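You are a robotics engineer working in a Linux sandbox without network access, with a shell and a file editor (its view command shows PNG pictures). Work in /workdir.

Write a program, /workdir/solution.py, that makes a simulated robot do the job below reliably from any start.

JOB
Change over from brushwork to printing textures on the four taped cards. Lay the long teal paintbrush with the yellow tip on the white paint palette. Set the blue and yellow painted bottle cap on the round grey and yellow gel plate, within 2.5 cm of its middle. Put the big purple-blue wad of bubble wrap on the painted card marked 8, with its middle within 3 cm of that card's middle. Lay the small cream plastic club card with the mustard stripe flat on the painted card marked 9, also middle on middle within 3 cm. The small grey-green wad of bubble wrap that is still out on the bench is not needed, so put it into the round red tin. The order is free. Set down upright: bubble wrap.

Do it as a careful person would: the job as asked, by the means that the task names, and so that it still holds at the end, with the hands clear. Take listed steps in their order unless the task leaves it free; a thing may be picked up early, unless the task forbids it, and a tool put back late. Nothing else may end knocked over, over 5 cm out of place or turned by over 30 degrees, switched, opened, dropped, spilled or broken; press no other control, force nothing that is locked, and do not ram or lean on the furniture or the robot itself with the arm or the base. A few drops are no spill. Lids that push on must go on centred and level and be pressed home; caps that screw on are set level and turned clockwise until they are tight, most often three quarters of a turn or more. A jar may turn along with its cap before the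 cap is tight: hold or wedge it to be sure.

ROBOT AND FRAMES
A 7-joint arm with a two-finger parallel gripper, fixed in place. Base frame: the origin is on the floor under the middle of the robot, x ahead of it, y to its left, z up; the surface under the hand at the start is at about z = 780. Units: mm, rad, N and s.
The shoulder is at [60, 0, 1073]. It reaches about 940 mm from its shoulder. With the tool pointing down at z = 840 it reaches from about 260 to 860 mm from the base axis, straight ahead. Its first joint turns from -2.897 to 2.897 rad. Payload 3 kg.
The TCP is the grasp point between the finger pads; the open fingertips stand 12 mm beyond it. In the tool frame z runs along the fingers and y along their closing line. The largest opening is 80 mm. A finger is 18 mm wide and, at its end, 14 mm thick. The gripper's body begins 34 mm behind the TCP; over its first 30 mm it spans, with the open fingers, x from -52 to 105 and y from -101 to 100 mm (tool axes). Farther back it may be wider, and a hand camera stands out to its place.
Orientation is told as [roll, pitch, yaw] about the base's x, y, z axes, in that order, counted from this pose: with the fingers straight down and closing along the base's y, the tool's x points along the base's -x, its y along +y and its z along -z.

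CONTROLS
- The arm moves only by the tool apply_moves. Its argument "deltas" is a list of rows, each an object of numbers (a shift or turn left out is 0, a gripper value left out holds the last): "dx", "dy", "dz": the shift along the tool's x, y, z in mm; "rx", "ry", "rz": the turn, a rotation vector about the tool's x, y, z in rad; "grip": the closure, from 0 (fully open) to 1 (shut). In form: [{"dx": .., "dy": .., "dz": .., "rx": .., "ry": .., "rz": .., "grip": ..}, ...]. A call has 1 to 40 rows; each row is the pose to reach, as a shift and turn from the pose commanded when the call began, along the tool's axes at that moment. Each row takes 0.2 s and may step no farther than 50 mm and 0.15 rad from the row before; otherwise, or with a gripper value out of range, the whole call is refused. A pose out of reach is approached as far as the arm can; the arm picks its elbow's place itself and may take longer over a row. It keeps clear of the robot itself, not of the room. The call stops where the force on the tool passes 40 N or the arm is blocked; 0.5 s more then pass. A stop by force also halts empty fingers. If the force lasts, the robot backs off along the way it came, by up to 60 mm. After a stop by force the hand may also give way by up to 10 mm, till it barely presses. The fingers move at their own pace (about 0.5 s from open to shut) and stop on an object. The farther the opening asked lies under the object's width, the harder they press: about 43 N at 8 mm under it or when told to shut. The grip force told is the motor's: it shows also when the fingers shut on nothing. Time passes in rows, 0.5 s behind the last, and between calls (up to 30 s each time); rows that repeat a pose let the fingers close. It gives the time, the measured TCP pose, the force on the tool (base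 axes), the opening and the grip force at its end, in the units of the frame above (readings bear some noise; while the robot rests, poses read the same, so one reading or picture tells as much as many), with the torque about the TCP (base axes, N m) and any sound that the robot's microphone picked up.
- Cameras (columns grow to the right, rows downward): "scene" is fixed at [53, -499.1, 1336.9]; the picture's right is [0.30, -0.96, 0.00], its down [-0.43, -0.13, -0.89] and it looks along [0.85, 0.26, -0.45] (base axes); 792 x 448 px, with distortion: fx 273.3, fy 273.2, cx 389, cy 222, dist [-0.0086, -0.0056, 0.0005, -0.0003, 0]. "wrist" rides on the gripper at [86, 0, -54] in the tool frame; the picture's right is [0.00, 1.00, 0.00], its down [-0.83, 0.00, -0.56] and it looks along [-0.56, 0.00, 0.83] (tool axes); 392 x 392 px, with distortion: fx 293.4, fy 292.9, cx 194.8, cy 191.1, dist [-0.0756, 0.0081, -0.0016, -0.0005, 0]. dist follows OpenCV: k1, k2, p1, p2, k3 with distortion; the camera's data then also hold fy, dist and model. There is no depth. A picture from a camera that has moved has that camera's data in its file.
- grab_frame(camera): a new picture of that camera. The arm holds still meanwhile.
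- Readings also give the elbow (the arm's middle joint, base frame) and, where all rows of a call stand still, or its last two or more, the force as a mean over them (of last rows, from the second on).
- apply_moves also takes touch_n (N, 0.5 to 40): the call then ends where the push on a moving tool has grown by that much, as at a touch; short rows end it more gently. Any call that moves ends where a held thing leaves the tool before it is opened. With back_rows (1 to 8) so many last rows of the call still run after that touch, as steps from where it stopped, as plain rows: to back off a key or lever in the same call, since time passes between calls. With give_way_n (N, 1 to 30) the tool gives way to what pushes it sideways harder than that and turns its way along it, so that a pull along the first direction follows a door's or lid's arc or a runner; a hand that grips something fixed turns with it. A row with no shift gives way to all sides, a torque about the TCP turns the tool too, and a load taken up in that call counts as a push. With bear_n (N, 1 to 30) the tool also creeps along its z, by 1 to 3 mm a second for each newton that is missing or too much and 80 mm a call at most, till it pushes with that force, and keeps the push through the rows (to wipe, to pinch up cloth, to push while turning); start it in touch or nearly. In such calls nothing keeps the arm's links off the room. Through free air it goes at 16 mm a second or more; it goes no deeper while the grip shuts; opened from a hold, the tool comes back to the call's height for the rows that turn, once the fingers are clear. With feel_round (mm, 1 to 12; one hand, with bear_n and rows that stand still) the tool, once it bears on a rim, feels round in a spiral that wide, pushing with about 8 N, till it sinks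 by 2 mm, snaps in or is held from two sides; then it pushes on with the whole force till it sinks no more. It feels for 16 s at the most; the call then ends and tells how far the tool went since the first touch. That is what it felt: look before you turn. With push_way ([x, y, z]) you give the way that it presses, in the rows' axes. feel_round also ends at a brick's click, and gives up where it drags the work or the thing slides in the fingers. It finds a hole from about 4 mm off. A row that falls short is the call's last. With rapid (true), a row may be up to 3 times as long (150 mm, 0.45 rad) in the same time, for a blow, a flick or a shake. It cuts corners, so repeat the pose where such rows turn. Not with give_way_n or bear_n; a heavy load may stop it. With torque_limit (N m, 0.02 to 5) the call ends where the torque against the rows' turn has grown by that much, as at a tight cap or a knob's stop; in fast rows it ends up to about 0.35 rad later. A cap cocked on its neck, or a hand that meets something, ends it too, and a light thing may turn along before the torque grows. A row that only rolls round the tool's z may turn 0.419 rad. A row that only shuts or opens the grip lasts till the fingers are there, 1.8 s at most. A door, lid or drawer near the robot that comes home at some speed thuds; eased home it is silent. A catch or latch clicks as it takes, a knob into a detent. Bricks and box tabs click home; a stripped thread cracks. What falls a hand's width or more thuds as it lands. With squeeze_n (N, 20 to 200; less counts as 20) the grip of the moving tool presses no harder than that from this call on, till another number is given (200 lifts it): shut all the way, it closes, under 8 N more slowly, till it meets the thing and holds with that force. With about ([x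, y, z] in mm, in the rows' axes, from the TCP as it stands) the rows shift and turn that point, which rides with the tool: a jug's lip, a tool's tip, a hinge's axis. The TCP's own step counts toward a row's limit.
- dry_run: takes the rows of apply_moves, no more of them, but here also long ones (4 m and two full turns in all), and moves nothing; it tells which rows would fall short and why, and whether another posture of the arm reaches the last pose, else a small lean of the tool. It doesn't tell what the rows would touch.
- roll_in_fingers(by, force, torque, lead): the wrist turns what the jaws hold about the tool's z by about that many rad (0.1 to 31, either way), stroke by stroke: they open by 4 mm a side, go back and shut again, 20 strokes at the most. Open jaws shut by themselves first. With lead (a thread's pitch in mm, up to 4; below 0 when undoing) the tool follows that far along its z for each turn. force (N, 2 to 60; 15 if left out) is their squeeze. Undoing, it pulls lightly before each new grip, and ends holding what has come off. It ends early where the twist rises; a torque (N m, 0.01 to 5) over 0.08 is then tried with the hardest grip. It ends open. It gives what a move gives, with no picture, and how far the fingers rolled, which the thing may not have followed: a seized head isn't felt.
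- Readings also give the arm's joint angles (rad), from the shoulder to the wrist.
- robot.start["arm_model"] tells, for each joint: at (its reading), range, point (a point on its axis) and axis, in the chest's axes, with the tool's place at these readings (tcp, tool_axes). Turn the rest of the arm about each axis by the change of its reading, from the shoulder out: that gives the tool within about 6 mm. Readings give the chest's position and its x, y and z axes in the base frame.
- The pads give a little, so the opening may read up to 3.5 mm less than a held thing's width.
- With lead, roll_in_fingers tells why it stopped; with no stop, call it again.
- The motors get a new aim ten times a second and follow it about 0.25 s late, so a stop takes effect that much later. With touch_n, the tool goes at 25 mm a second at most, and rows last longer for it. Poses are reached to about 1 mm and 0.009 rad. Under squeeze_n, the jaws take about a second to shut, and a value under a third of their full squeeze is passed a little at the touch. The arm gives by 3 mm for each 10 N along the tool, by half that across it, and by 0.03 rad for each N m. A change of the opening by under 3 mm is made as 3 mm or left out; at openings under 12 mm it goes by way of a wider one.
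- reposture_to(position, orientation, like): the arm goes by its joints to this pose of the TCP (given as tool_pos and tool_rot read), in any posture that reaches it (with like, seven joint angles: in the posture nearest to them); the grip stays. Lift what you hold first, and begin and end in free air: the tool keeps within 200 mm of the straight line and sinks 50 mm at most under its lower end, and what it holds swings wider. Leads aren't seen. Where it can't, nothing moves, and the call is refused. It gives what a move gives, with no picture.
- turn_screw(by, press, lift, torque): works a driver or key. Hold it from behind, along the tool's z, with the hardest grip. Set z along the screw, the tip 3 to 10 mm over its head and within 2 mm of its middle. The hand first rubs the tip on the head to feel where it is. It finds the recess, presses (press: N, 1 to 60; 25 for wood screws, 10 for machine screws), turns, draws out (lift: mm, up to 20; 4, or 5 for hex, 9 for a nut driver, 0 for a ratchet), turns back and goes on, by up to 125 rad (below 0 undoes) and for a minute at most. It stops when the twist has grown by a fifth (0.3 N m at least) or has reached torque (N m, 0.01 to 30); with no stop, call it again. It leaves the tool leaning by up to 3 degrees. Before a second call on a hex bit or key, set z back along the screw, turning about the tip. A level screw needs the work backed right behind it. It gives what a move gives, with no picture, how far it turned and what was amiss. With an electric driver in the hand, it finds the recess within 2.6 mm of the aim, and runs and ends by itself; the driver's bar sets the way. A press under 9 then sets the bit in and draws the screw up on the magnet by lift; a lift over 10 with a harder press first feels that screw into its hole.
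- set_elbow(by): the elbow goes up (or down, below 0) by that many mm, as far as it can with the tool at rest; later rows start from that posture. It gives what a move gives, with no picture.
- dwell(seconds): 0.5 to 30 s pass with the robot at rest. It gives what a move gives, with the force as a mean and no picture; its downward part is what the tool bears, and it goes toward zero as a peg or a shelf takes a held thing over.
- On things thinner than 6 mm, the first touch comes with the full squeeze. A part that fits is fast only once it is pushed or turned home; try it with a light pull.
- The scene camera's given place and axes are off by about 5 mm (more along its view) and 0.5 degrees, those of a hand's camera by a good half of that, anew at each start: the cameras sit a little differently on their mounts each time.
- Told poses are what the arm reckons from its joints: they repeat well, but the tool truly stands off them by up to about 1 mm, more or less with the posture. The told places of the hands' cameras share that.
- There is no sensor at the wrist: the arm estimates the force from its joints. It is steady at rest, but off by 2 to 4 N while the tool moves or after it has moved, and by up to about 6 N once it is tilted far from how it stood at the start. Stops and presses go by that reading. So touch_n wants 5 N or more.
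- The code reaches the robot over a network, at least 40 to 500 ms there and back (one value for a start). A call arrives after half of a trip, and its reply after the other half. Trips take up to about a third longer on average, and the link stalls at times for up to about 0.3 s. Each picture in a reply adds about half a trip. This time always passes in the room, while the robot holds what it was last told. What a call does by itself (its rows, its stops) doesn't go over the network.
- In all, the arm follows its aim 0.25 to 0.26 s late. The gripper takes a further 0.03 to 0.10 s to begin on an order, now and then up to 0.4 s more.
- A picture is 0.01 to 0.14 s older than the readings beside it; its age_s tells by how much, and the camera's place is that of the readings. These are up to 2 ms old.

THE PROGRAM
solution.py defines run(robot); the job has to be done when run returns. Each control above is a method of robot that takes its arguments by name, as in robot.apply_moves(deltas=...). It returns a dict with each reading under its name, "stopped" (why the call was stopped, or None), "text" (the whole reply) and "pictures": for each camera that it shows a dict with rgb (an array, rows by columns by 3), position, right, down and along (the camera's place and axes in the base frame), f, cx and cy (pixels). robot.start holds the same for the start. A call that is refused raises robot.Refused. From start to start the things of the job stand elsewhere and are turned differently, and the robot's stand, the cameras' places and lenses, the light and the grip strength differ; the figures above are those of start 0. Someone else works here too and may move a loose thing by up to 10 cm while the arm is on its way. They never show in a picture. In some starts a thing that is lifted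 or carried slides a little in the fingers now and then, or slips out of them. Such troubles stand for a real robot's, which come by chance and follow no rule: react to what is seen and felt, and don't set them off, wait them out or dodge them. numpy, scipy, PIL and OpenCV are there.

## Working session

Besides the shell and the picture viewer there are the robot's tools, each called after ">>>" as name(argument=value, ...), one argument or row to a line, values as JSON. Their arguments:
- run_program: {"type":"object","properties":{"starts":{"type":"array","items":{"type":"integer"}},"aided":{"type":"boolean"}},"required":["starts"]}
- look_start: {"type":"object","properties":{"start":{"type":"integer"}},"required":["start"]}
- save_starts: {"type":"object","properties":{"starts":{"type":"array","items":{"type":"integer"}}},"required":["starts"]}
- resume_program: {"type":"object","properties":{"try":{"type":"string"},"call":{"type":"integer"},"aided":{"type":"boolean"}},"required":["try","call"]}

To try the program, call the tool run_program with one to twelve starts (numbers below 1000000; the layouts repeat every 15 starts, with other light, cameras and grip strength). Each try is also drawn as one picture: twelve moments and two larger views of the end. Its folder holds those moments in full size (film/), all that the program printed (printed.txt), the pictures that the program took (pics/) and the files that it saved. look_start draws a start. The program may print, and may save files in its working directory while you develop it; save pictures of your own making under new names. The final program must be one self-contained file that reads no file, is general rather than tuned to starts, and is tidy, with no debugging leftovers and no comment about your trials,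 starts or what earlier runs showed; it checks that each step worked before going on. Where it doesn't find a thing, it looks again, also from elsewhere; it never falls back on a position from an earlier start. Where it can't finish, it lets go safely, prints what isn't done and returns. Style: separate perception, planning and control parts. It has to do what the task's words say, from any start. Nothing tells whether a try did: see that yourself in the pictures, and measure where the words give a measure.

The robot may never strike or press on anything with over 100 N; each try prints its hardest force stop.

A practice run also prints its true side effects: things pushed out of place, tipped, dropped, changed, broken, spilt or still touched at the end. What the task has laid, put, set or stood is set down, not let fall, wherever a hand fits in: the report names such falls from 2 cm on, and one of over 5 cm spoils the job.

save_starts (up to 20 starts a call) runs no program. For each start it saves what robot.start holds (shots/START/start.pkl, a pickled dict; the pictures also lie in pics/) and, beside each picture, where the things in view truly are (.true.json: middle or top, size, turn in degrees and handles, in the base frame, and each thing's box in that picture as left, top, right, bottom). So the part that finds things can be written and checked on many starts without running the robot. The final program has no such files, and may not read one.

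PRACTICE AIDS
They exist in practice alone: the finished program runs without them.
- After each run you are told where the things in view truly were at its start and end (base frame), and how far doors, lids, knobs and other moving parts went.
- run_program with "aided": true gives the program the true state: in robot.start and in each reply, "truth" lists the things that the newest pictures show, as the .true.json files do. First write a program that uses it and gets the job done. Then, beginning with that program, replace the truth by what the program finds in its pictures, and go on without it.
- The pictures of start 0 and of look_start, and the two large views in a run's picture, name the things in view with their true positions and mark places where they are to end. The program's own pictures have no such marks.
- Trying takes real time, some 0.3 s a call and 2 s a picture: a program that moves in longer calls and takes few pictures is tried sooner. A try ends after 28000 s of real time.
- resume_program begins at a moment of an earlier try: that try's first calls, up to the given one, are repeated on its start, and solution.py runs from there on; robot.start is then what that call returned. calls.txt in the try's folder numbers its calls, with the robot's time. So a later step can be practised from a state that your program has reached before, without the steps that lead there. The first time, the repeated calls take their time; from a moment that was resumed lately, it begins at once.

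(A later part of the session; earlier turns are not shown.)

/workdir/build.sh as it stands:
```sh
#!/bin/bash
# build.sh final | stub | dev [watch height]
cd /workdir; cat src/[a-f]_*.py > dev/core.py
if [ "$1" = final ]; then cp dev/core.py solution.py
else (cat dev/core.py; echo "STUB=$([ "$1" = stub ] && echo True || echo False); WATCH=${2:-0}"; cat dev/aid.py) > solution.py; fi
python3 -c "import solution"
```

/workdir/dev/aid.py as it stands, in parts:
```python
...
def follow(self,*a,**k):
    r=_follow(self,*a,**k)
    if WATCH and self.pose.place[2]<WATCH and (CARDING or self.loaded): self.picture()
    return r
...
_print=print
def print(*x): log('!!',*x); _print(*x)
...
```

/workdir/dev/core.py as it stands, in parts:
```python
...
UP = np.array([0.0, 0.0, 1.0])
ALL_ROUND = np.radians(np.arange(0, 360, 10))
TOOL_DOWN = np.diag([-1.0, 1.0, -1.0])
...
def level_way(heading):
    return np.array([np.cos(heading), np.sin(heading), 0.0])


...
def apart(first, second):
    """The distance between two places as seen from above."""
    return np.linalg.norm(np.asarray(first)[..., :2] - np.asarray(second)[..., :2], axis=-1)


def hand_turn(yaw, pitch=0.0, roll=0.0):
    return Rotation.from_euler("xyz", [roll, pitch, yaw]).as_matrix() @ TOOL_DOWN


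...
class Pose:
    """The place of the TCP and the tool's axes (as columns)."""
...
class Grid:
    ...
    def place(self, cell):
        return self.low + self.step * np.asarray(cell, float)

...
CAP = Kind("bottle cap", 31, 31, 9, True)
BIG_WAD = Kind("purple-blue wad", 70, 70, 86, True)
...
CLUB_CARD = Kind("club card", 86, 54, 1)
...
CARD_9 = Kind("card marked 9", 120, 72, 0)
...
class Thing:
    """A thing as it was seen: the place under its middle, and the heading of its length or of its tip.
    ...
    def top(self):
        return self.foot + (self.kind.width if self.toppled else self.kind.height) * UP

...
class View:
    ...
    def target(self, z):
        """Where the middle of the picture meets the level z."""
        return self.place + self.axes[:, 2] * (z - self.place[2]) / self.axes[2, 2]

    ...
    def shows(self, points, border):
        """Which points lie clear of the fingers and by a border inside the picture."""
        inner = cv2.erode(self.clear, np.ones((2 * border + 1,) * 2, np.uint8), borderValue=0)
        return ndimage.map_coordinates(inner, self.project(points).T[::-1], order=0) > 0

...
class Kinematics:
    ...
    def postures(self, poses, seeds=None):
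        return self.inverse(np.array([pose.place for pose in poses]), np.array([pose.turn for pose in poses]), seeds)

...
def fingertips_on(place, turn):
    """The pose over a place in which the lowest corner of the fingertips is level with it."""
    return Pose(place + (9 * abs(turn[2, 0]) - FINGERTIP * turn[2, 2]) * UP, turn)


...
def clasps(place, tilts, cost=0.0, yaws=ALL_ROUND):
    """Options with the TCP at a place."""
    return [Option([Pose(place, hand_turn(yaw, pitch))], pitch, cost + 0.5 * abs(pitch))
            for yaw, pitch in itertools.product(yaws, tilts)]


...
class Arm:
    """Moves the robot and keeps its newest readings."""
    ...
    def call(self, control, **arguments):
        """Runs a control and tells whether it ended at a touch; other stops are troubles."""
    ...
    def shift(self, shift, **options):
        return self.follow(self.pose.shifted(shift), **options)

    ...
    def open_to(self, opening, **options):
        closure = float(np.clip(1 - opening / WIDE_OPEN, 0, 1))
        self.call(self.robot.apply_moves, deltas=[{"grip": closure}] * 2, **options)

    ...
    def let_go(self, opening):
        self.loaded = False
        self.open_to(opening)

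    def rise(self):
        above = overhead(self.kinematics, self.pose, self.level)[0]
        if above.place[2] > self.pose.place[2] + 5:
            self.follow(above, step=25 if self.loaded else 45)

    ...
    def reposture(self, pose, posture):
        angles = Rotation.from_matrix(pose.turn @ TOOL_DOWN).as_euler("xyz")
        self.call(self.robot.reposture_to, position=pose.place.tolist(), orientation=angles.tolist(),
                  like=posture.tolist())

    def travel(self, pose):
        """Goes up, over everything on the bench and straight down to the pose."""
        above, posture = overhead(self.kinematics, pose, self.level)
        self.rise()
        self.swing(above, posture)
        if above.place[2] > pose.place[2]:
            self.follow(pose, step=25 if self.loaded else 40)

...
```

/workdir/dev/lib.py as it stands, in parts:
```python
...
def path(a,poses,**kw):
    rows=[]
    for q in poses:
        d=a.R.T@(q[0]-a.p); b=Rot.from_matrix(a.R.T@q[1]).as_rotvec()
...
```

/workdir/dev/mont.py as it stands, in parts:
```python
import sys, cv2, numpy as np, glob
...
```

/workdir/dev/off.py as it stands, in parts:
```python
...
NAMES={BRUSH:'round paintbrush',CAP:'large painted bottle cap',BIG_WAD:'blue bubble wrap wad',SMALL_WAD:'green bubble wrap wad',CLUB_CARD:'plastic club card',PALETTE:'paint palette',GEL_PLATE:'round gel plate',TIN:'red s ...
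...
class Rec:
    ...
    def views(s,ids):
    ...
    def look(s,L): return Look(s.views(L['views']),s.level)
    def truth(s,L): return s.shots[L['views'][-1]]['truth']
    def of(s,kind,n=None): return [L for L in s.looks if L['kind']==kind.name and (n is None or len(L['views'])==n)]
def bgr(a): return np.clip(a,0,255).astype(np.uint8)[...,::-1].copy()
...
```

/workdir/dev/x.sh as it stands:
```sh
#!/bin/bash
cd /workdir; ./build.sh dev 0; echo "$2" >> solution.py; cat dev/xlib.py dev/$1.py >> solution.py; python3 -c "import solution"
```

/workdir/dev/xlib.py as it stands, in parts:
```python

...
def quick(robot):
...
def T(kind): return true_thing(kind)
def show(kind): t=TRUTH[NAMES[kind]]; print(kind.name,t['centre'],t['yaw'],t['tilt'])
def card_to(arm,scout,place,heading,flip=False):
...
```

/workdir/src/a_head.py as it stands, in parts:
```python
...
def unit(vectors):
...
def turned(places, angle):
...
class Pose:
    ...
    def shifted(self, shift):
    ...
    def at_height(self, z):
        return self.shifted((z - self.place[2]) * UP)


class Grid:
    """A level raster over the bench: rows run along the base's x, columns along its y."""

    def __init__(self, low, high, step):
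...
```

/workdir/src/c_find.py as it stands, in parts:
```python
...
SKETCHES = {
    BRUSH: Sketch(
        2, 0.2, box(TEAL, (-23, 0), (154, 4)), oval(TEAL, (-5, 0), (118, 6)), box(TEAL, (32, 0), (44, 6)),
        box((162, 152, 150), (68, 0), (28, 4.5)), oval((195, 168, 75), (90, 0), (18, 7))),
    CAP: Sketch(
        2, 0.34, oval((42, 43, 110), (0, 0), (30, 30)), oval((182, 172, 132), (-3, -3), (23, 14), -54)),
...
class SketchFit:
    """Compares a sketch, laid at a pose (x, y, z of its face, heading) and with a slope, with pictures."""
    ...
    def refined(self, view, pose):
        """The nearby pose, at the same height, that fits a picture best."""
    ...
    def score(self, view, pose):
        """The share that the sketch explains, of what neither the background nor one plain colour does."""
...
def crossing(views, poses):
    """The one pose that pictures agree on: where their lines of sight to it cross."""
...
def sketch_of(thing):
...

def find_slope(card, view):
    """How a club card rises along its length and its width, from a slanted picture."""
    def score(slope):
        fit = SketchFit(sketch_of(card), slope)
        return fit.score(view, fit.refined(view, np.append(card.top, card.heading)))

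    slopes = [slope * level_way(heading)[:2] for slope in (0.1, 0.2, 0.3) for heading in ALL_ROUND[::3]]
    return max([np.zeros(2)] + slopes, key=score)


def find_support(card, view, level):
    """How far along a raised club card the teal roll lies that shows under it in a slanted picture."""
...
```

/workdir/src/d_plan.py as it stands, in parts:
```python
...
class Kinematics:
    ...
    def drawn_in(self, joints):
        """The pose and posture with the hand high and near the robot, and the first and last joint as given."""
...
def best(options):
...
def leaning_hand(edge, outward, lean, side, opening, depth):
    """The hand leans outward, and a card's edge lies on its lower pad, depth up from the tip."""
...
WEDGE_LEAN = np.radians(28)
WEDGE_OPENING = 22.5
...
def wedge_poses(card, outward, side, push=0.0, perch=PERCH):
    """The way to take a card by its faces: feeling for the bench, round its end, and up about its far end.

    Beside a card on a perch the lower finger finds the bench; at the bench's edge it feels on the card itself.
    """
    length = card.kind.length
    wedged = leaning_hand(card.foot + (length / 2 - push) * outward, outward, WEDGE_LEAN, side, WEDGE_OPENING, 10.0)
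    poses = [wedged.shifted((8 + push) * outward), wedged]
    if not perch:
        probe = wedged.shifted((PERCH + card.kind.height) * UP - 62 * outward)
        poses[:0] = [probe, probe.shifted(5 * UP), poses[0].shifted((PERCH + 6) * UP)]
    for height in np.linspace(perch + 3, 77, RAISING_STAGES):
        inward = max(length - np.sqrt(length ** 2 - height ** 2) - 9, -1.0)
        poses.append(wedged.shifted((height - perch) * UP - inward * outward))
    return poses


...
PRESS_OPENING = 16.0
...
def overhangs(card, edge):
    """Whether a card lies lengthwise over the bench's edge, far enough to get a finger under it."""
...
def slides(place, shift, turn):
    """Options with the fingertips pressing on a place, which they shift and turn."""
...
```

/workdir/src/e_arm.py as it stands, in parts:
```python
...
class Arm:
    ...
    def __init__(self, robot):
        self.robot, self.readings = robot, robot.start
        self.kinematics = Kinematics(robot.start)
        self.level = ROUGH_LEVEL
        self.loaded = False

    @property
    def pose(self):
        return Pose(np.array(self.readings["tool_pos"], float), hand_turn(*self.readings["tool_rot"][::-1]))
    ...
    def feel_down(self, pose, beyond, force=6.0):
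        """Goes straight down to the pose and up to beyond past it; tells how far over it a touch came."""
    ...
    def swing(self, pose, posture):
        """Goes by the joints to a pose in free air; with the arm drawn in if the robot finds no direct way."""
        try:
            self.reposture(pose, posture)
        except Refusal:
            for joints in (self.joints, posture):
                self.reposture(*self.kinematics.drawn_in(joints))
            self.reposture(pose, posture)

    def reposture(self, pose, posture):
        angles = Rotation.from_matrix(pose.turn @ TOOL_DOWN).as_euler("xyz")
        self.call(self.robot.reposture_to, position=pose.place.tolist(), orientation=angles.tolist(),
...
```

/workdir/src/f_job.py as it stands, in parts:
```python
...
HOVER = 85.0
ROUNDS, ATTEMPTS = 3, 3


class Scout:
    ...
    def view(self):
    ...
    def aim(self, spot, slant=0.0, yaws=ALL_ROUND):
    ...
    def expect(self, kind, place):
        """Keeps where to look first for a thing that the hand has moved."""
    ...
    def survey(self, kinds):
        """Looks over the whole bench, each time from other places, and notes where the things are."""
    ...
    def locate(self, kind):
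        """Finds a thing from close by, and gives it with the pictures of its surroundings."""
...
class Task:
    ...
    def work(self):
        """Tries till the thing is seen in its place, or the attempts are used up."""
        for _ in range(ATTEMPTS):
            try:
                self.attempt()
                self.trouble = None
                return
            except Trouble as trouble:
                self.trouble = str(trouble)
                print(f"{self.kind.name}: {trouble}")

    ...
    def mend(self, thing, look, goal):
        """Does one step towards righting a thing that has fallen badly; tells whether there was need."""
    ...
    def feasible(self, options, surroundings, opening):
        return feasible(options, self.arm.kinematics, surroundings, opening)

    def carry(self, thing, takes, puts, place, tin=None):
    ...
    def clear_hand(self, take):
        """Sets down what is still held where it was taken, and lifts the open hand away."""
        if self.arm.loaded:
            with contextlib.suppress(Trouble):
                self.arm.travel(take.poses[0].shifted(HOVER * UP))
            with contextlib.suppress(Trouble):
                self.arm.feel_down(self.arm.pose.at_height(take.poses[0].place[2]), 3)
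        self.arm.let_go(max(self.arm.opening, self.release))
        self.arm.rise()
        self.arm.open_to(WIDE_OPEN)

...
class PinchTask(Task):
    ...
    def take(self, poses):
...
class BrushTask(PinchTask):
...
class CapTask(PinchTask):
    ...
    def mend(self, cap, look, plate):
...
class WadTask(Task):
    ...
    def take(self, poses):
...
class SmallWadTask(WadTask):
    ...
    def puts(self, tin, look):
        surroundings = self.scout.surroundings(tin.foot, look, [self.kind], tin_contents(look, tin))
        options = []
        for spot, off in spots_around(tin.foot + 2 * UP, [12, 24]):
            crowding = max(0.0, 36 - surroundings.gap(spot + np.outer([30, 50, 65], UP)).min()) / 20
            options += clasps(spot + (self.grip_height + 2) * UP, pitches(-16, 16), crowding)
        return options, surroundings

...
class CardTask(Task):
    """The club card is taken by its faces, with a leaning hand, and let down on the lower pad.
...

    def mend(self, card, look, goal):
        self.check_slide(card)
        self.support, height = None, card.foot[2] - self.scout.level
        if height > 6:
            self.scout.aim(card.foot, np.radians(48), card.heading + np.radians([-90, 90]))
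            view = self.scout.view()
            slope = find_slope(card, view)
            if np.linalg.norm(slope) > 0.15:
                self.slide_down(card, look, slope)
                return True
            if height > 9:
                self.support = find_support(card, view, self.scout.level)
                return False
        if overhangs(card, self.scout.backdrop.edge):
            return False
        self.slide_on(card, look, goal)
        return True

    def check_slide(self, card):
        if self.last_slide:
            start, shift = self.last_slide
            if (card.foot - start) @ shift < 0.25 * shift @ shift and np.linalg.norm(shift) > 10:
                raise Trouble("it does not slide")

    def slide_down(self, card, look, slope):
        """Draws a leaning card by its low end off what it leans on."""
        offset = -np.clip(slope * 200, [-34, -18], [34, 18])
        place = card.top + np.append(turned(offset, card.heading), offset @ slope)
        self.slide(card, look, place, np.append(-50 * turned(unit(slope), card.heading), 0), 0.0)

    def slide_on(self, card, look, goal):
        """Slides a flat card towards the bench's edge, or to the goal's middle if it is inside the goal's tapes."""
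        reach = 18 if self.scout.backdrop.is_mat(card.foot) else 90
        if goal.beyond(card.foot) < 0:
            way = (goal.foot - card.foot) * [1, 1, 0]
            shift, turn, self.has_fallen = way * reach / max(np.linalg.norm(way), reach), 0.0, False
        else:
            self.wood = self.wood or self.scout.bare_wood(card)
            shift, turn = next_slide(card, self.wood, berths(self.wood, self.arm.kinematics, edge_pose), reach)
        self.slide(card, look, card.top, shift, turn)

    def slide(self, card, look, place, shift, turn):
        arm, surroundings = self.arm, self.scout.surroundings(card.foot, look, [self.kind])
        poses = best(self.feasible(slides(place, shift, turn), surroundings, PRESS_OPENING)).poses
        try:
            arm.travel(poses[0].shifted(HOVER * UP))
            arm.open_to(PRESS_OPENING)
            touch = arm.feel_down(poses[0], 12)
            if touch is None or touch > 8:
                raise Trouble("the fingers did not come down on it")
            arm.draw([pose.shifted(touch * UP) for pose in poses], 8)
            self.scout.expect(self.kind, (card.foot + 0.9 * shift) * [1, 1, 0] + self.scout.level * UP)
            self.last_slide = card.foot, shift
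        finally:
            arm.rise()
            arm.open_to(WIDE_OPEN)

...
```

```bash
cd /workdir && grep -B3 "REFUSED" runs/032_start64/log.txt | head -5 | cut -c1-150; sed -n 60,80p runs/032_start64/calls.txt | cut -c1-150; grep -h "passed its" runs/032_start61/calls.txt | cut -c1-400; cat > dev/u8.py <<'E'
exec(open('/workdir/dev/off.py').read())
R=Rec('runs/032_start55'); L=R.of(CLUB_CARD,5)[0]; look=R.look(L); fit=SketchFit(SKETCHES[CLUB_CARD])
for z in (786,797):
  for v in look.views:
    p=fit.refined(v,np.array([431,88,z,-np.pi/2])); print(z,v.place,p,'%.2f'%fit.score(v,p))
cv2.imwrite('view/m.png',bgr(np.hstack([v.raw for v in look.views[:3]])))
E
python3 dev/u8.py
```

```text
      * green[336.0, 447.0, 878.0] y84.0 t1 was [336.0, 447.0, 818.0]
55 apply [336.2, 445.4, 893.3] [-0.   -0.28 -0.  ] F [1.0, 2.0, -1.2] w 19.0 16.2   
      * green[338.0, 447.0, 1016.0] y84.0 t1 was [336.0, 447.0, 878.0]
!! REFUSED reposture_to it found no way there; nothing moved [ 320.   76. 1032.] [-0.41 -1.02  0.78  2.8   0.4   1.34  1.83] from [337.7, 444.9, 1031.
      * green[321.0, 407.0, 1066.0] y67.0 t16 was [338.0, 447.0, 1016.0]
60 127.9 s apply_moves
61 131.7 s apply_moves
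62 135.4 s apply_moves
63 136.6 s apply_moves
64 138.2 s apply_moves
65 139.4 s apply_moves
66 142.0 s reposture_to
67 142.1 s grab_frame
68 143.4 s apply_moves
69 143.5 s grab_frame
70 144.7 s apply_moves
71 144.8 s grab_frame
72 145.9 s apply_moves
73 146.1 s grab_frame
74 147.3 s apply_moves
75 147.4 s grab_frame
76 160.2 s reposture_to
77 160.3 s grab_frame
78 161.4 s apply_moves
79 161.5 s grab_frame
80 162.6 s apply_moves
786 [ 430.33   93.05 1178.46] [431.51  88.24 786.    -1.57] 0.71
786 [ 467.84  129.35 1178.66] [430.79  87.15 786.    -1.57] -1.15
786 [ 393.93  130.35 1178.06] [432.88  87.4  786.    -1.56] -0.22
786 [ 392.84   55.45 1179.17] [432.73  89.39 786.    -1.57] 0.56
786 [ 467.24   56.76 1179.44] [431.42  88.   786.    -1.56] 0.74
797 [ 430.33   93.05 1178.46] [431.43  88.53 797.    -1.56] 0.69
797 [ 467.84  129.35 1178.66] [431.63  88.27 797.    -1.57] -1.31
797 [ 393.93  130.35 1178.06] [431.84  88.74 797.    -1.56] -0.31
797 [ 392.84   55.45 1179.17] [431.77  88.18 797.    -1.56] 0.56
797 [ 467.24   56.76 1179.44] [432.22  87.29 797.    -1.56] 0.71
```

View /workdir/view/m.png

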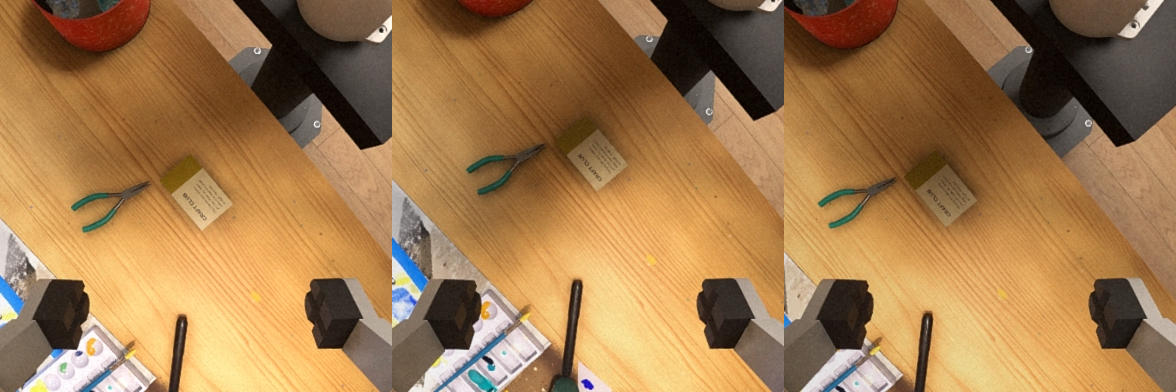

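```bash
cd /workdir && python3 - <<'E'
def sub(path, old, new, count=1):
    s=open(path).read(); assert old in s, (path, old); open(path,'w').write(s.replace(old,new,count))
F='src/c_find.py'; J='src/f_job.py'
sub(F,'''def find_slope(card, view):''','''def with_height(card, above, aslant, level):
    """A club card that was seen from above, at the height that a slanted picture shows."""
    fit, sight = SketchFit(sketch_of(card)), (card.top - above.place) / (card.top - above.place)[2]
    guesses = [np.append(card.top + (level + z - card.top[2]) * sight, card.heading) for z in (2, 9, 16)]
    pose = max((fit.refined(aslant, guess) for guess in guesses), key=lambda pose: fit.score(aslant, pose))
    return replace(card, foot=crossing([above, aslant], [guesses[1], pose])[:3] - card.kind.height * UP)


def find_slope(card, view):''')
E
cat > dev/u9.py <<'E'
exec(open('/workdir/dev/off.py').read())
for d in sys.argv[1:]:
    if not os.path.exists(d+'/rec.pkl'): continue
    R=Rec(d); seen=set()
    for L in R.of(CLUB_CARD,5):
        if L['views'][0] in seen or not L['thing']: continue
        seen.add(L['views'][0]); i=L['views'][-1]+1
        if i>=len(R.shots): continue
        v=R.views([i])[0]; t=R.truth(L)[NAMES[CLUB_CARD]]
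        if apart(v.target(780),t['centre'])>30 or -v.axes[2,2]>0.85: continue
        card=Thing(CLUB_CARD,L['thing'][0],L['thing'][1],upturned=t['tilt']>90); c=with_height(card,R.views(L['views'])[0],v,R.level)
        print(d[5:],t['centre'],t['tilt'],'h %.1f -> %.1f'%(card.foot[2]-R.level,c.foot[2]-R.level),'err %.1f %.1f'%(apart(card.foot,t['centre']),apart(c.foot,t['centre'])),'slope %.1f'%np.linalg.norm(find_slope(c,v)),flush=True)
E
(timeout 500 python3 dev/u9.py runs/032_* runs/031_* runs/029_* runs/019_* runs/02[0-3]_* | awk '!s[$1 $2 $3 $4]++ || ++n[$1]<3')
cat > dev/x8.py <<'E'
def _run(robot):
    arm=Arm(robot); K=arm.kinematics; home,hj=arm.pose,arm.joints
    for z,yaw,like in ((1032,-110,1),(1032,-110,0),(1010,-110,1),(990,-110,1),(950,-110,1),(1032,-90,1),(1032,-60,1),(1032,0,1)):
        p=Pose(np.array([320,76.,z]),hand_turn(np.radians(yaw),np.radians(-16))); j,room=K.postures([p])
        a=Rotation.from_matrix(p.turn@TOOL_DOWN).as_euler('xyz').tolist()
        try:
            arm.call(robot.reposture_to,position=p.place.tolist(),orientation=a,**(dict(like=j[0].tolist()) if like else {})); _print(z,yaw,like,'ok',j[0].round(2),room.round(2),arm.joints); arm.reposture(home,hj)
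        except Trouble as t: _print(z,yaw,like,'no',j[0].round(2),room.round(2))
E
dev/x.sh x8
```

```text
032_start39 [430.0, 87.0, 797.0] 0 h 13.7 -> 14.5 err 0.8 0.9 slope 0.0
032_start55 [430.0, 87.0, 797.0] 0 h 7.1 -> 14.8 err 1.9 2.0 slope 0.0
032_start55 [430.0, 87.0, 797.0] 0 h 16.5 -> 14.5 err 2.0 2.0 slope 0.0
032_start60 [380.0, 137.0, 797.0] 0 h 15.0 -> 14.4 err 1.7 1.4 slope 0.1
032_start61 [330.0, 137.0, 797.0] 0 h 14.5 -> 13.9 err 0.9 0.6 slope 0.0
032_start62 [330.0, 287.0, 797.0] 0 h 15.3 -> 14.0 err 1.0 0.9 slope 0.0
032_start64 [380.0, 237.0, 797.0] 0 h 13.6 -> 13.5 err 1.4 0.9 slope 0.0
031_start58 [330.0, 137.0, 797.0] 0 h 16.0 -> 13.7 err 1.7 2.1 slope 0.0
031_start61 [330.0, 137.0, 797.0] 0 h 16.6 -> 14.3 err 1.0 0.8 slope 0.0
031_start63 [430.0, 187.0, 797.0] 0 h 12.9 -> 15.1 err 3.3 3.1 slope 0.0
029_start58 [330.0, 137.0, 797.0] 0 h 14.8 -> 13.1 err 1.8 1.7 slope 0.0
019_start32 [330.0, 287.0, 797.0] 0 h 14.1 -> 14.6 err 0.8 1.0 slope 0.0
019_start32 [330.0, 266.0, 793.0] 17 h 12.5 -> 13.7 err 0.5 0.6 slope 0.3
019_start32 [330.0, 266.0, 793.0] 17 h 10.3 -> 13.5 err 0.9 0.7 slope 0.3
019_start32 [330.0, 266.0, 793.0] 17 h 10.3 -> 14.0 err 0.7 0.7 slope 0.3
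019_start33 [430.0, 187.0, 797.0] 0 h 16.1 -> 13.5 err 0.8 0.8 slope 0.0
019_start35 [367.0, 139.0, 797.0] 0 h 15.1 -> 12.8 err 0.9 0.9 slope 0.1
019_start36 [330.0, 287.0, 797.0] 0 h 14.0 -> 13.4 err 1.7 1.6 slope 0.0
019_start37 [330.0, 287.0, 797.0] 0 h 15.3 -> 13.0 err 0.3 0.3 slope 0.0
019_start38 [380.0, 237.0, 797.0] 0 h 14.7 -> 13.5 err 2.0 1.8 slope 0.1
019_start38 [380.0, 223.0, 794.0] 18 h 12.7 -> 13.6 err 1.8 1.9 slope 0.3
019_start38 [380.0, 223.0, 794.0] 18 h 12.8 -> 13.6 err 2.0 2.1 slope 0.3
019_start38 [380.0, 220.0, 794.0] 18 h 9.9 -> 13.6 err 2.5 2.4 slope 0.3
019_start38 [380.0, 220.0, 794.0] 18 h 11.5 -> 13.7 err 2.6 2.5 slope 0.3
019_start38 [380.0, 219.0, 793.0] 17 h 10.7 -> 13.4 err 2.3 2.1 slope 0.3
019_start38 [379.0, 220.0, 793.0] 17 h 11.3 -> 13.6 err 2.9 2.8 slope 0.3
020_start39 [428.0, 83.0, 797.0] 0 h 14.9 -> 13.0 err 0.5 0.8 slope 0.0
020_start47 [330.0, 287.0, 797.0] 0 h 15.8 -> 13.6 err 0.5 0.7 slope 0.0
020_start48 [430.0, 187.0, 797.0] 0 h 15.2 -> 14.5 err 1.8 1.6 slope 0.0
020_start53 [380.0, 237.0, 797.0] 0 h 12.6 -> 14.3 err 2.6 2.8 slope 0.0
021_start39 [427.0, 65.0, 793.0] 16 h 11.0 -> 6.2 err 1.6 1.8 slope 0.3
021_start39 [427.0, 65.0, 793.0] 16 h 10.4 -> 5.4 err 1.2 1.6 slope 0.3
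021_start39 [427.0, 65.0, 793.0] 16 h 11.7 -> 6.0 err 1.2 1.6 slope 0.3
022_start54 [430.0, 87.0, 797.0] 0 h 16.2 -> 14.0 err 2.0 2.1 slope 0.0
022_start55 [430.0, 87.0, 797.0] 0 h 15.8 -> 10.3 err 3.6 1.7 slope 0.0
022_start56 [380.0, 237.0, 797.0] 0 h 15.0 -> 14.0 err 1.3 1.2 slope 0.0
022_start57 [380.0, 137.0, 797.0] 0 h 15.2 -> 14.6 err 2.0 1.9 slope 0.0
022_start57 [380.0, 137.0, 797.0] 0 h 16.3 -> 14.2 err 1.9 1.9 slope 0.0
022_start58 [330.0, 137.0, 797.0] 0 h 16.1 -> 12.9 err 1.6 1.5 slope 0.0
022_start58 [330.0, 137.0, 797.0] 0 h 15.8 -> 13.0 err 1.6 1.7 slope 0.0
022_start59 [380.0, 237.0, 797.0] 0 h 15.4 -> 13.8 err 2.5 2.1 slope 0.1
023_start0 [380.0, 137.0, 797.0] 0 h 16.1 -> 19.5 err 4.1 3.2 slope 0.3
```

>>> run_program(
  starts=[64],
)

```text
start 64: the program ran to its end; ended at 28 s after 12 calls; force stops 0; side effects: none; picture: runs/033_start64/film.png
truly, at the start (base frame, mm): round paintbrush middle [682.0, 192.0, 787.0], turned 75.0 degrees; paint palette middle [675.0, 347.0, 788.0], turned -89.0 degrees; large painted bottle cap middle [315.0, 234.0, 784.0], turned -174.0 degrees; round gel plate middle [824.0, 365.0, 784.0], turned -90.0 degrees; blue bubble wrap wad middle [531.0, 230.0, 823.0], turned 175.0 degrees; number 8 card top [825.0, 193.0, 782.0], turned -90.0 degrees; green bubble wrap wad middle [337.0, 448.0, 817.0], turned 85.0 degrees; red scrap tin middle [327.0, 67.0, 819.0], turned -144.0 degrees; plastic club card middle [380.0, 237.0, 797.0], turned -90.0 degrees; number 9 card top [728.0, 38.0, 782.0], turned -90.0 degrees; purple stencil middle [292.0, 25.0, 845.0], turned -128.0 degrees; grey bubble wrap wad middle [355.0, 35.0, 821.0], turned -139.0 degrees; teal pliers middle [471.0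, 167.0, 784.0], turned -105.0 degrees; pliers handle middle [487.0, 182.0, 784.0], turned to 4.4 degrees (shut 0.0, open 40.0); bottom tape strip middle [688.0, 113.0, 783.0], turned -90.0 degrees
truly, at the end (base frame, mm): round paintbrush middle [682.0, 192.0, 787.0], turned 75.0 degrees; paint palette middle [675.0, 347.0, 788.0], turned -89.0 degrees; large painted bottle cap middle [315.0, 234.0, 784.0], turned -174.0 degrees; round gel plate middle [824.0, 365.0, 784.0], turned -90.0 degrees; blue bubble wrap wad middle [531.0, 230.0, 823.0], turned 175.0 degrees; number 8 card top [825.0, 193.0, 782.0], turned -90.0 degrees; green bubble wrap wad middle [337.0, 448.0, 817.0], turned 85.0 degrees; red scrap tin middle [327.0, 67.0, 819.0], turned -144.0 degrees; plastic club card middle [380.0, 237.0, 797.0], turned -90.0 degrees; number 9 card top [728.0, 38.0, 782.0], turned -90.0 degrees; purple stencil middle [292.0, 25.0, 845.0], turned -128.0 degrees; grey bubble wrap wad middle [355.0, 35.0, 821.0], turned -139.0 degrees; teal pliers middle [471.0, 167.0, 784.0], turned -105.0 degrees; pliers handle middle [487.0, 182.0, 784.0], turned to 4.4 degrees (shut 0.0, open 40.0); bottom tape strip middle [688.0, 113.0, 783.0], turned -90.0 degrees
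truly, parts that move: pliers handle turns from 0 (shut) to 40 (open) degrees: 4.4 at the start, 4.4 to 4.4 on the way, 4.4 at the end
1032 -110 1 no [-0.41 -1.03  0.78  2.8   0.4   1.34  1.83] [0.23]
1032 -110 0 ok [-0.41 -1.03  0.78  2.8   0.4   1.34  1.83] [0.23] [ 1.114 -0.915 -0.632  2.777 -0.613  1.487 -3.459]
1010 -110 1 no [-0.4  -1.    0.82  2.84  0.43  1.28  1.84] [0.19]
990 -110 1 no [-0.4  -0.97  0.87  2.87  0.46  1.22  1.85] [0.16]
950 -110 1 no [-0.41 -0.88  0.95  2.93  0.52  1.08  1.87] [0.11]
1032 -90 1 ok [-0.   -0.89  0.45  2.88  0.08  1.19  1.81] [0.16] [-0.012 -0.899  0.457  2.878  0.087  1.185  1.805]
1032 -60 1 ok [ 0.48 -0.94 -0.03  2.96 -0.34  1.12  1.66] [0.08] [ 0.473 -0.935 -0.021  2.958 -0.328  1.124  1.649]
1032 0 1 ok [ 0.37 -1.16 -0.05  3.04 -0.17  0.94  0.43] [-1.] [ 1.042 -1.403 -0.714  3.03  -0.941  1.335  1.007]
```

```bash
cd /workdir
python3 - <<'E'
exec(open('/workdir/dev/off.py').read())
ims=[]
for d in ('023_start0','022_start55','032_start60','019_start35'):
    R=Rec('runs/'+d); L=R.of(CLUB_CARD,5)[0]; v=R.views([L['views'][-1]+1])[0]
    ims.append(cv2.resize(bgr(v.raw[130:260,120:270]),None,fx=2.4,fy=2.4))
    card=Thing(CLUB_CARD,L['thing'][0],L['thing'][1]); out=[]
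    for z in (2,9,15):
        fit=SketchFit(SKETCHES[CLUB_CARD]); p=fit.refined(v,np.array([*card.foot[:2],R.level+z,card.heading])); out.append('%.2f'%fit.score(v,p))
    sc=[]
    for s in (0.1,0.2,0.3):
        sc.append(max((lambda f:f.score(v,f.refined(v,np.append(card.top,card.heading))))(SketchFit(SKETCHES[CLUB_CARD],s*level_way(h)[:2])) for h in ALL_ROUND[::3]))
    print(d,out,np.round(sc,2),find_support(card,v,R.level))
for d,k in (('019_start32',1),('019_start38',1),('021_start39',0)):
    R=Rec('runs/'+d); L=[L for L in R.of(CLUB_CARD,5) if L['thing'] and R.truth(L)[NAMES[CLUB_CARD]]['tilt']>10][0]; v=R.views([L['views'][-1]+1])[0]
    ims.append(cv2.resize(bgr(v.raw[130:260,120:270]),None,fx=2.4,fy=2.4))
    card=Thing(CLUB_CARD,L['thing'][0],L['thing'][1]); sc=[]
    for s in (0,0.1,0.2,0.3):
        sc.append(max((lambda f:f.score(v,f.refined(v,np.append(card.top,card.heading))))(SketchFit(SKETCHES[CLUB_CARD],s*level_way(h)[:2])) for h in ALL_ROUND[::3]))
    print(d,np.round(sc,2))
ims.append(ims[0]*0)
cv2.imwrite('view/m.png',np.vstack([np.hstack(ims[:4]),np.hstack(ims[4:])]))
E
```

```text
023_start0 ['-1.36', '0.23', '0.35'] [0.33 0.29 0.41] 0.0
022_start55 ['0.66', '0.68', '0.67'] [0.62 0.64 0.48] -10.0
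032_start60 ['0.07', '0.59', '0.57'] [0.58 0.56 0.52] -12.0
019_start35 ['-0.93', '0.59', '0.57'] [0.61 0.59 0.47] -14.0
019_start32 [0.3  0.49 0.62 0.66]
019_start38 [0.23 0.38 0.52 0.59]
021_start39 [0.14 0.37 0.52 0.56]
```

View /workdir/view/m.png

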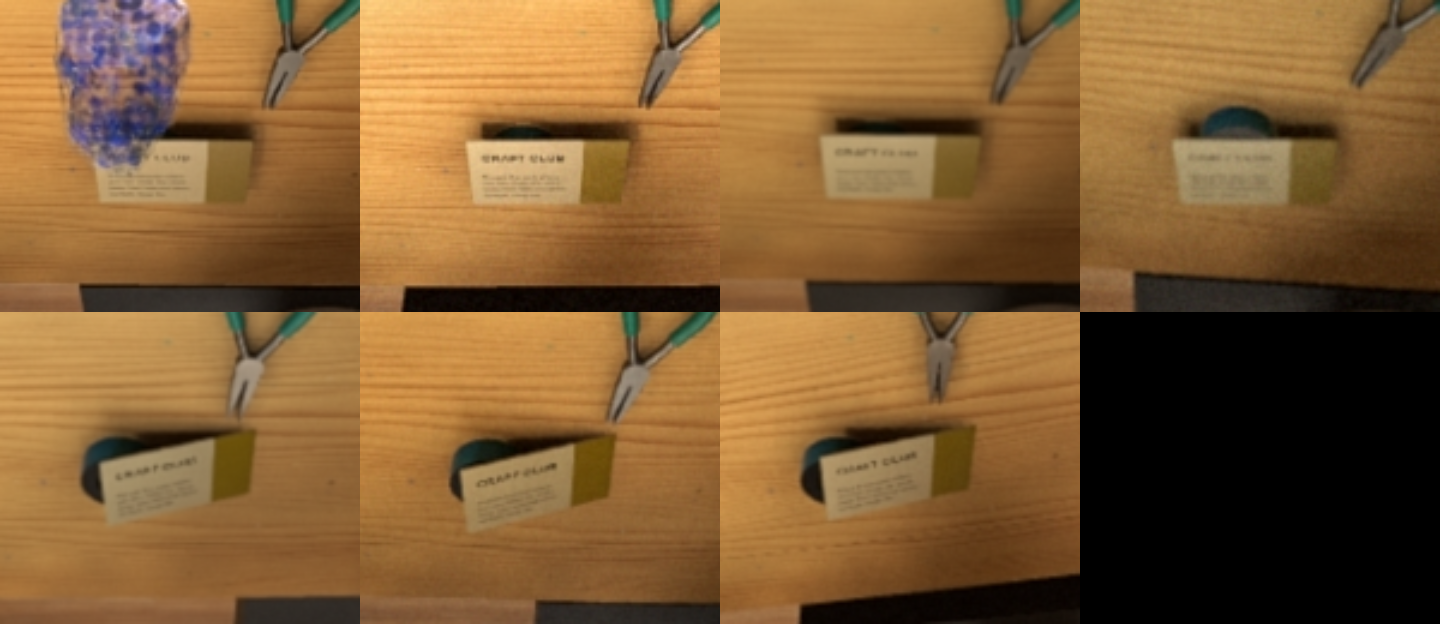

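```bash
cd /workdir && python3 - <<'E'
def sub(path, old, new, count=1):
    s=open(path).read(); assert old in s, (path, old); open(path,'w').write(s.replace(old,new,count))
F='src/c_find.py'; J='src/f_job.py'; P='src/d_plan.py'; A='src/e_arm.py'; H='src/a_head.py'
sub(F,'''        return fit.score(view, fit.refined(view, np.append(card.top, card.heading)))
''','''        return fit.score(view, fit.refined(view, np.append(card.top, card.heading))) - np.linalg.norm(slope) / 2
''')
sub(H,'''        return self.shifted((z - self.place[2]) * UP)
''','''        return self.shifted((z - self.place[2]) * UP)

    def resembles(self, other):
        """Whether two poses are much the same but for their height."""
        return apart(self.place, other.place) < 40 and np.trace(self.turn.T @ other.turn) > 1 + 2 * np.cos(0.25)
''')
sub(A,'''        self.loaded = False

    @property
    def pose''','''        self.loaded, self.refused = False, []

    @property
    def pose''')
sub(A,'''        except Refusal:
            for joints in (self.joints, posture):
                self.reposture(*self.kinematics.drawn_in(joints))
            self.reposture(pose, posture)
''','''        except Refusal:
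            self.refused.append(pose)
            for joints in (self.joints, posture):
                self.reposture(*self.kinematics.drawn_in(joints))
            self.reposture(pose, posture)
            self.refused.pop()
''')
sub(J,'''        return feasible(options, self.arm.kinematics, surroundings, opening)
''','''        options = [option for option in options if not any(map(option.poses[0].resembles, self.arm.refused))]
        return options and feasible(options, self.arm.kinematics, surroundings, opening)
''')
s=open(J).read()
a=s.index('    def mend(self, card, look, goal):'); b=s.index('    def check_slide(')
s=s[:a]+'''    def mend(self, card, look, goal):
        self.check_slide(card)
        self.scout.aim(card.foot, np.radians(48), card.heading + np.radians([-90, 90]))
        view, level, self.support = self.scout.view(), self.scout.level, None
        card = with_height(card, look.views[0], view, level)
        slope = find_slope(card, view)
        if np.linalg.norm(slope) > 0.15:
            self.slide_down(card, look, slope)
        elif card.foot[2] > level + 7.5:
            self.support = find_support(card, view, level)
            return False
        elif overhangs(card, self.scout.backdrop.edge):
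            return False
        else:
            self.slide_on(card, look, goal)
        return True

'''+s[b:]
open(J,'w').write(s)
sub(J,'''        offset = -np.clip(slope * 200, [-34, -18], [34, 18])
        place = card.top + np.append(turned(offset, card.heading), offset @ slope)
        self.slide(card, look, place, np.append(-50 * turned(unit(slope), card.heading), 0), 0.0)
''','''        low_end = card.foot[:2] - turned(np.clip(slope * 200, [-34, -18], [34, 18]), card.heading)
        self.slide(card, look, low_end, np.append(-50 * turned(unit(slope), card.heading), 0), 0.0)
''')
sub(J,'self.slide(card, look, card.top, shift, turn)','self.slide(card, look, card.foot[:2], shift, turn)')
sub(J,'''    def slide(self, card, look, place, shift, turn):
        arm, surroundings = self.arm, self.scout.surroundings(card.foot, look, [self.kind])
        poses = best(self.feasible(slides(place, shift, turn), surroundings, PRESS_OPENING)).poses
''','''    def slide(self, card, look, spot, shift, turn):
        """Presses on the card at a spot, and draws it along."""
        arm, level = self.arm, self.scout.level
        surroundings = self.scout.surroundings(card.foot, look, [self.kind])
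        poses = best(self.feasible(slides(np.append(spot, level + 2), shift, turn), surroundings, PRESS_OPENING)).poses
''')
sub(J,'(card.foot + 0.9 * shift) * [1, 1, 0] + self.scout.level * UP)','np.append((card.foot + 0.9 * shift)[:2], level))')
sub(J,'touch = arm.feel_down(poses[0], 12)','touch = arm.feel_down(poses[0], 8)')
sub(J,'''        options = []
        for end, side in itertools.product((1, -1), repeat=2):
            outward, hold''','''        options, card = [], replace(card, foot=np.append(card.foot[:2], self.scout.level))
        for end, side in itertools.product((1, -1), repeat=2):
            outward, hold''')
sub(P,'''    length = card.kind.length
    wedged = leaning_hand(card.foot + (length / 2 - push) * outward, outward, WEDGE_LEAN, side, WEDGE_OPENING, 10.0)
''','''    length = card.kind.length
    end = card.foot + perch * UP + (length / 2 - push) * outward
    wedged = leaning_hand(end, outward, WEDGE_LEAN, side, WEDGE_OPENING, 10.0)
''')
sub(J,'''ROUNDS, ATTEMPTS = 3, 3
''','''ROUNDS, ATTEMPTS = 3, 3
MISHAPS = (Trouble, ValueError, cv2.error)
''')
s=open(J).read()
s=s.replace('except Trouble as trouble:','except MISHAPS as trouble:').replace('''    with contextlib.suppress(Trouble):
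        scout.survey(''','''    with contextlib.suppress(*MISHAPS):
        scout.survey(''')
open(J,'w').write(s)
E
cat dev/x3.py | head -40; sed -n '/^def wedge_poses/,/^def laying/p' src/d_plan.py
```

```text
def print(*x): log("!!",*x)
def lay(arm,scout,kind,rng,dest):
    """dev: take the standing wad with a leaning hand and lay it down with its tip along a heading"""
    thing,look=scout.locate(kind); sur=scout.surroundings(thing,look,[kind]); op=80 if kind is BIG_WAD else 64
    place=np.array([*thing.foot[:2],780.+(56 if kind is BIG_WAD else 52)])
    opts=feasible(clasps(place,np.radians([-32])),arm.kinematics,sur,op); pose=max(opts,key=lambda o:o.merit).poses[0]
    arm.open_to(op); arm.travel(pose.shifted(HOVER*UP)); arm.follow(pose,step=5,touch_n=6)
    for i in range(3): arm.shut(20)
    arm.loaded=True; arm.shift(80*UP,step=20)
    h=45 if kind is BIG_WAD else 30
    sur=scout.surroundings(Thing(kind,np.append(dest,780.)),scout.scan(dest),[kind])
    opts=feasible(clasps(np.array([*dest,780.+h]),np.radians([48])),arm.kinematics,sur,op); opts=[o for o in opts if o.safety>0.4] or opts
    pose=opts[rng.integers(len(opts))].poses[0]
    arm.travel(pose.shifted(HOVER*UP)); arm.feel_down(pose,10,force=5); arm.let_go(op); arm.shift(70*UP,step=14)
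    print('laid',kind.name,'tip heading',np.degrees(np.arctan2(-pose.turn[1,2],-pose.turn[0,2])).round(),TRUTH[NAMES[kind]])
def shots(scout,kind):
    scout.arm.open_to(80); scout.note(kind,true_thing(kind)); th=scout.locate(kind)[0]
    for yaw in (-0.8,0.8):
        scout.aim(th.foot,0.6,np.arctan2(th.foot[1],th.foot[0])+np.array([yaw,yaw+np.pi])); find(kind,Look([scout.view()],scout.level),th.foot,100)
def _run(robot):
    arm=Arm(robot); scout=Scout(arm); rng=np.random.default_rng(int(abs(robot.start['tool_pos'][0])*10))
    scout.survey(list(NAMES))
    for kind in (BIG_WAD,SMALL_WAD):
        shots(scout,kind)
        try: lay(arm,scout,kind,rng,true_thing(kind).foot[:2])
        except Trouble as e: print(e); arm.let_go(80)
        shots(scout,kind)
    scout.survey(list(NAMES))
def wedge_poses(card, outward, side, push=0.0, perch=PERCH):
    """The way to take a card by its faces: feeling for the bench, round its end, and up about its far end.

    Beside a card on a perch the lower finger finds the bench; at the bench's edge it feels on the card itself.
    """
    length = card.kind.length
    end = card.foot + perch * UP + (length / 2 - push) * outward
    wedged = leaning_hand(end, outward, WEDGE_LEAN, side, WEDGE_OPENING, 10.0)
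    poses = [wedged.shifted((8 + push) * outward), wedged]
    if not perch:
        probe = wedged.shifted((PERCH + card.kind.height) * UP - 62 * outward)
        poses[:0] = [probe, probe.shifted(5 * UP), poses[0].shifted((PERCH + 6) * UP)]
    for height in np.linspace(perch + 3, 77, RAISING_STAGES):
        inward = max(length - np.sqrt(length ** 2 - height ** 2) - 9, -1.0)
        poses.append(wedged.shifted((height - perch) * UP - inward * outward))
    return poses


def laying_poses(middle, outward, side, depth=CARD_DEPTH):
```

```bash
cd /workdir && cat > dev/x9.py <<'E'
def lay(arm,scout,task,rng):
    kind=task.kind; thing,look=scout.locate(kind); sur=scout.surroundings(thing.foot,look,[kind]); op=task.opening
    place=thing.foot+(56 if kind is BIG_WAD else 52)*UP
    pose=best(feasible(clasps(place,np.radians([-32])),arm.kinematics,sur,op)).poses[0]
    opts=feasible(clasps(thing.foot+(45 if kind is BIG_WAD else 30)*UP,np.radians([48])),arm.kinematics,sur,op); opts=[o for o in opts if o.safety>0.4] or opts
    put=opts[rng.integers(len(opts))].poses[0]
    arm.open_to(op); arm.travel(pose.shifted(HOVER*UP)); task.take([pose])
    arm.travel(put.shifted(HOVER*UP)); arm.feel_down(put,10,force=5); arm.let_go(op); arm.shift(70*UP,step=14); arm.open_to(80)
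    show(kind); scout.expect(kind,thing.foot)
def tip_card(arm,scout):
    c=T(CLUB_CARD); way=level_way(c.heading)
    pose=fingertips_on(np.array([*(c.foot-43*way-22*way)[:2],790.]),hand_turn(0,0))
    arm.open_to(16); arm.travel(pose.shifted(40*UP)); arm.follow(pose.shifted(0*UP),step=5); arm.follow(pose.shifted(22*way),step=2); arm.shift(50*UP); arm.open_to(80); show(CLUB_CARD)
def _run(robot):
    arm,scout=quick(robot); scout.survey(list(NAMES)); rng=np.random.default_rng(int(abs(robot.start['tool_pos'][0]*10+T(CAP).foot[1])))
    for cls in (SmallWadTask,BigWadTask):
        task=cls(arm,scout)
        if DO_WADS:
            try: lay(arm,scout,task,rng)
            except Trouble as e: print('lay failed',e); arm.let_go(80); arm.rise()
        task.work(); print('wad:',task.trouble); show(task.kind)
    if CARD=='lean': tip_card(arm,scout); scout.expect(CLUB_CARD,T(CLUB_CARD).foot*[1,1,0]+780*UP)
    if CARD=='mat':
        BrushTask(arm,scout).work()
        g=T(CARD_9).foot; spot=g+[-75+rng.uniform(-10,5),rng.uniform(-30,200),0]
        card_to(arm,scout,spot,np.pi/2+rng.uniform(-.5,.5),rng.random()<0.5); scout.expect(CLUB_CARD,spot)
    if CARD:
        task=CardTask(arm,scout); task.work(); print('card:',task.trouble); show(CLUB_CARD)
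E
dev/x.sh x9 "DO_WADS=True; CARD='lean'"
```

```text
(no output)
```

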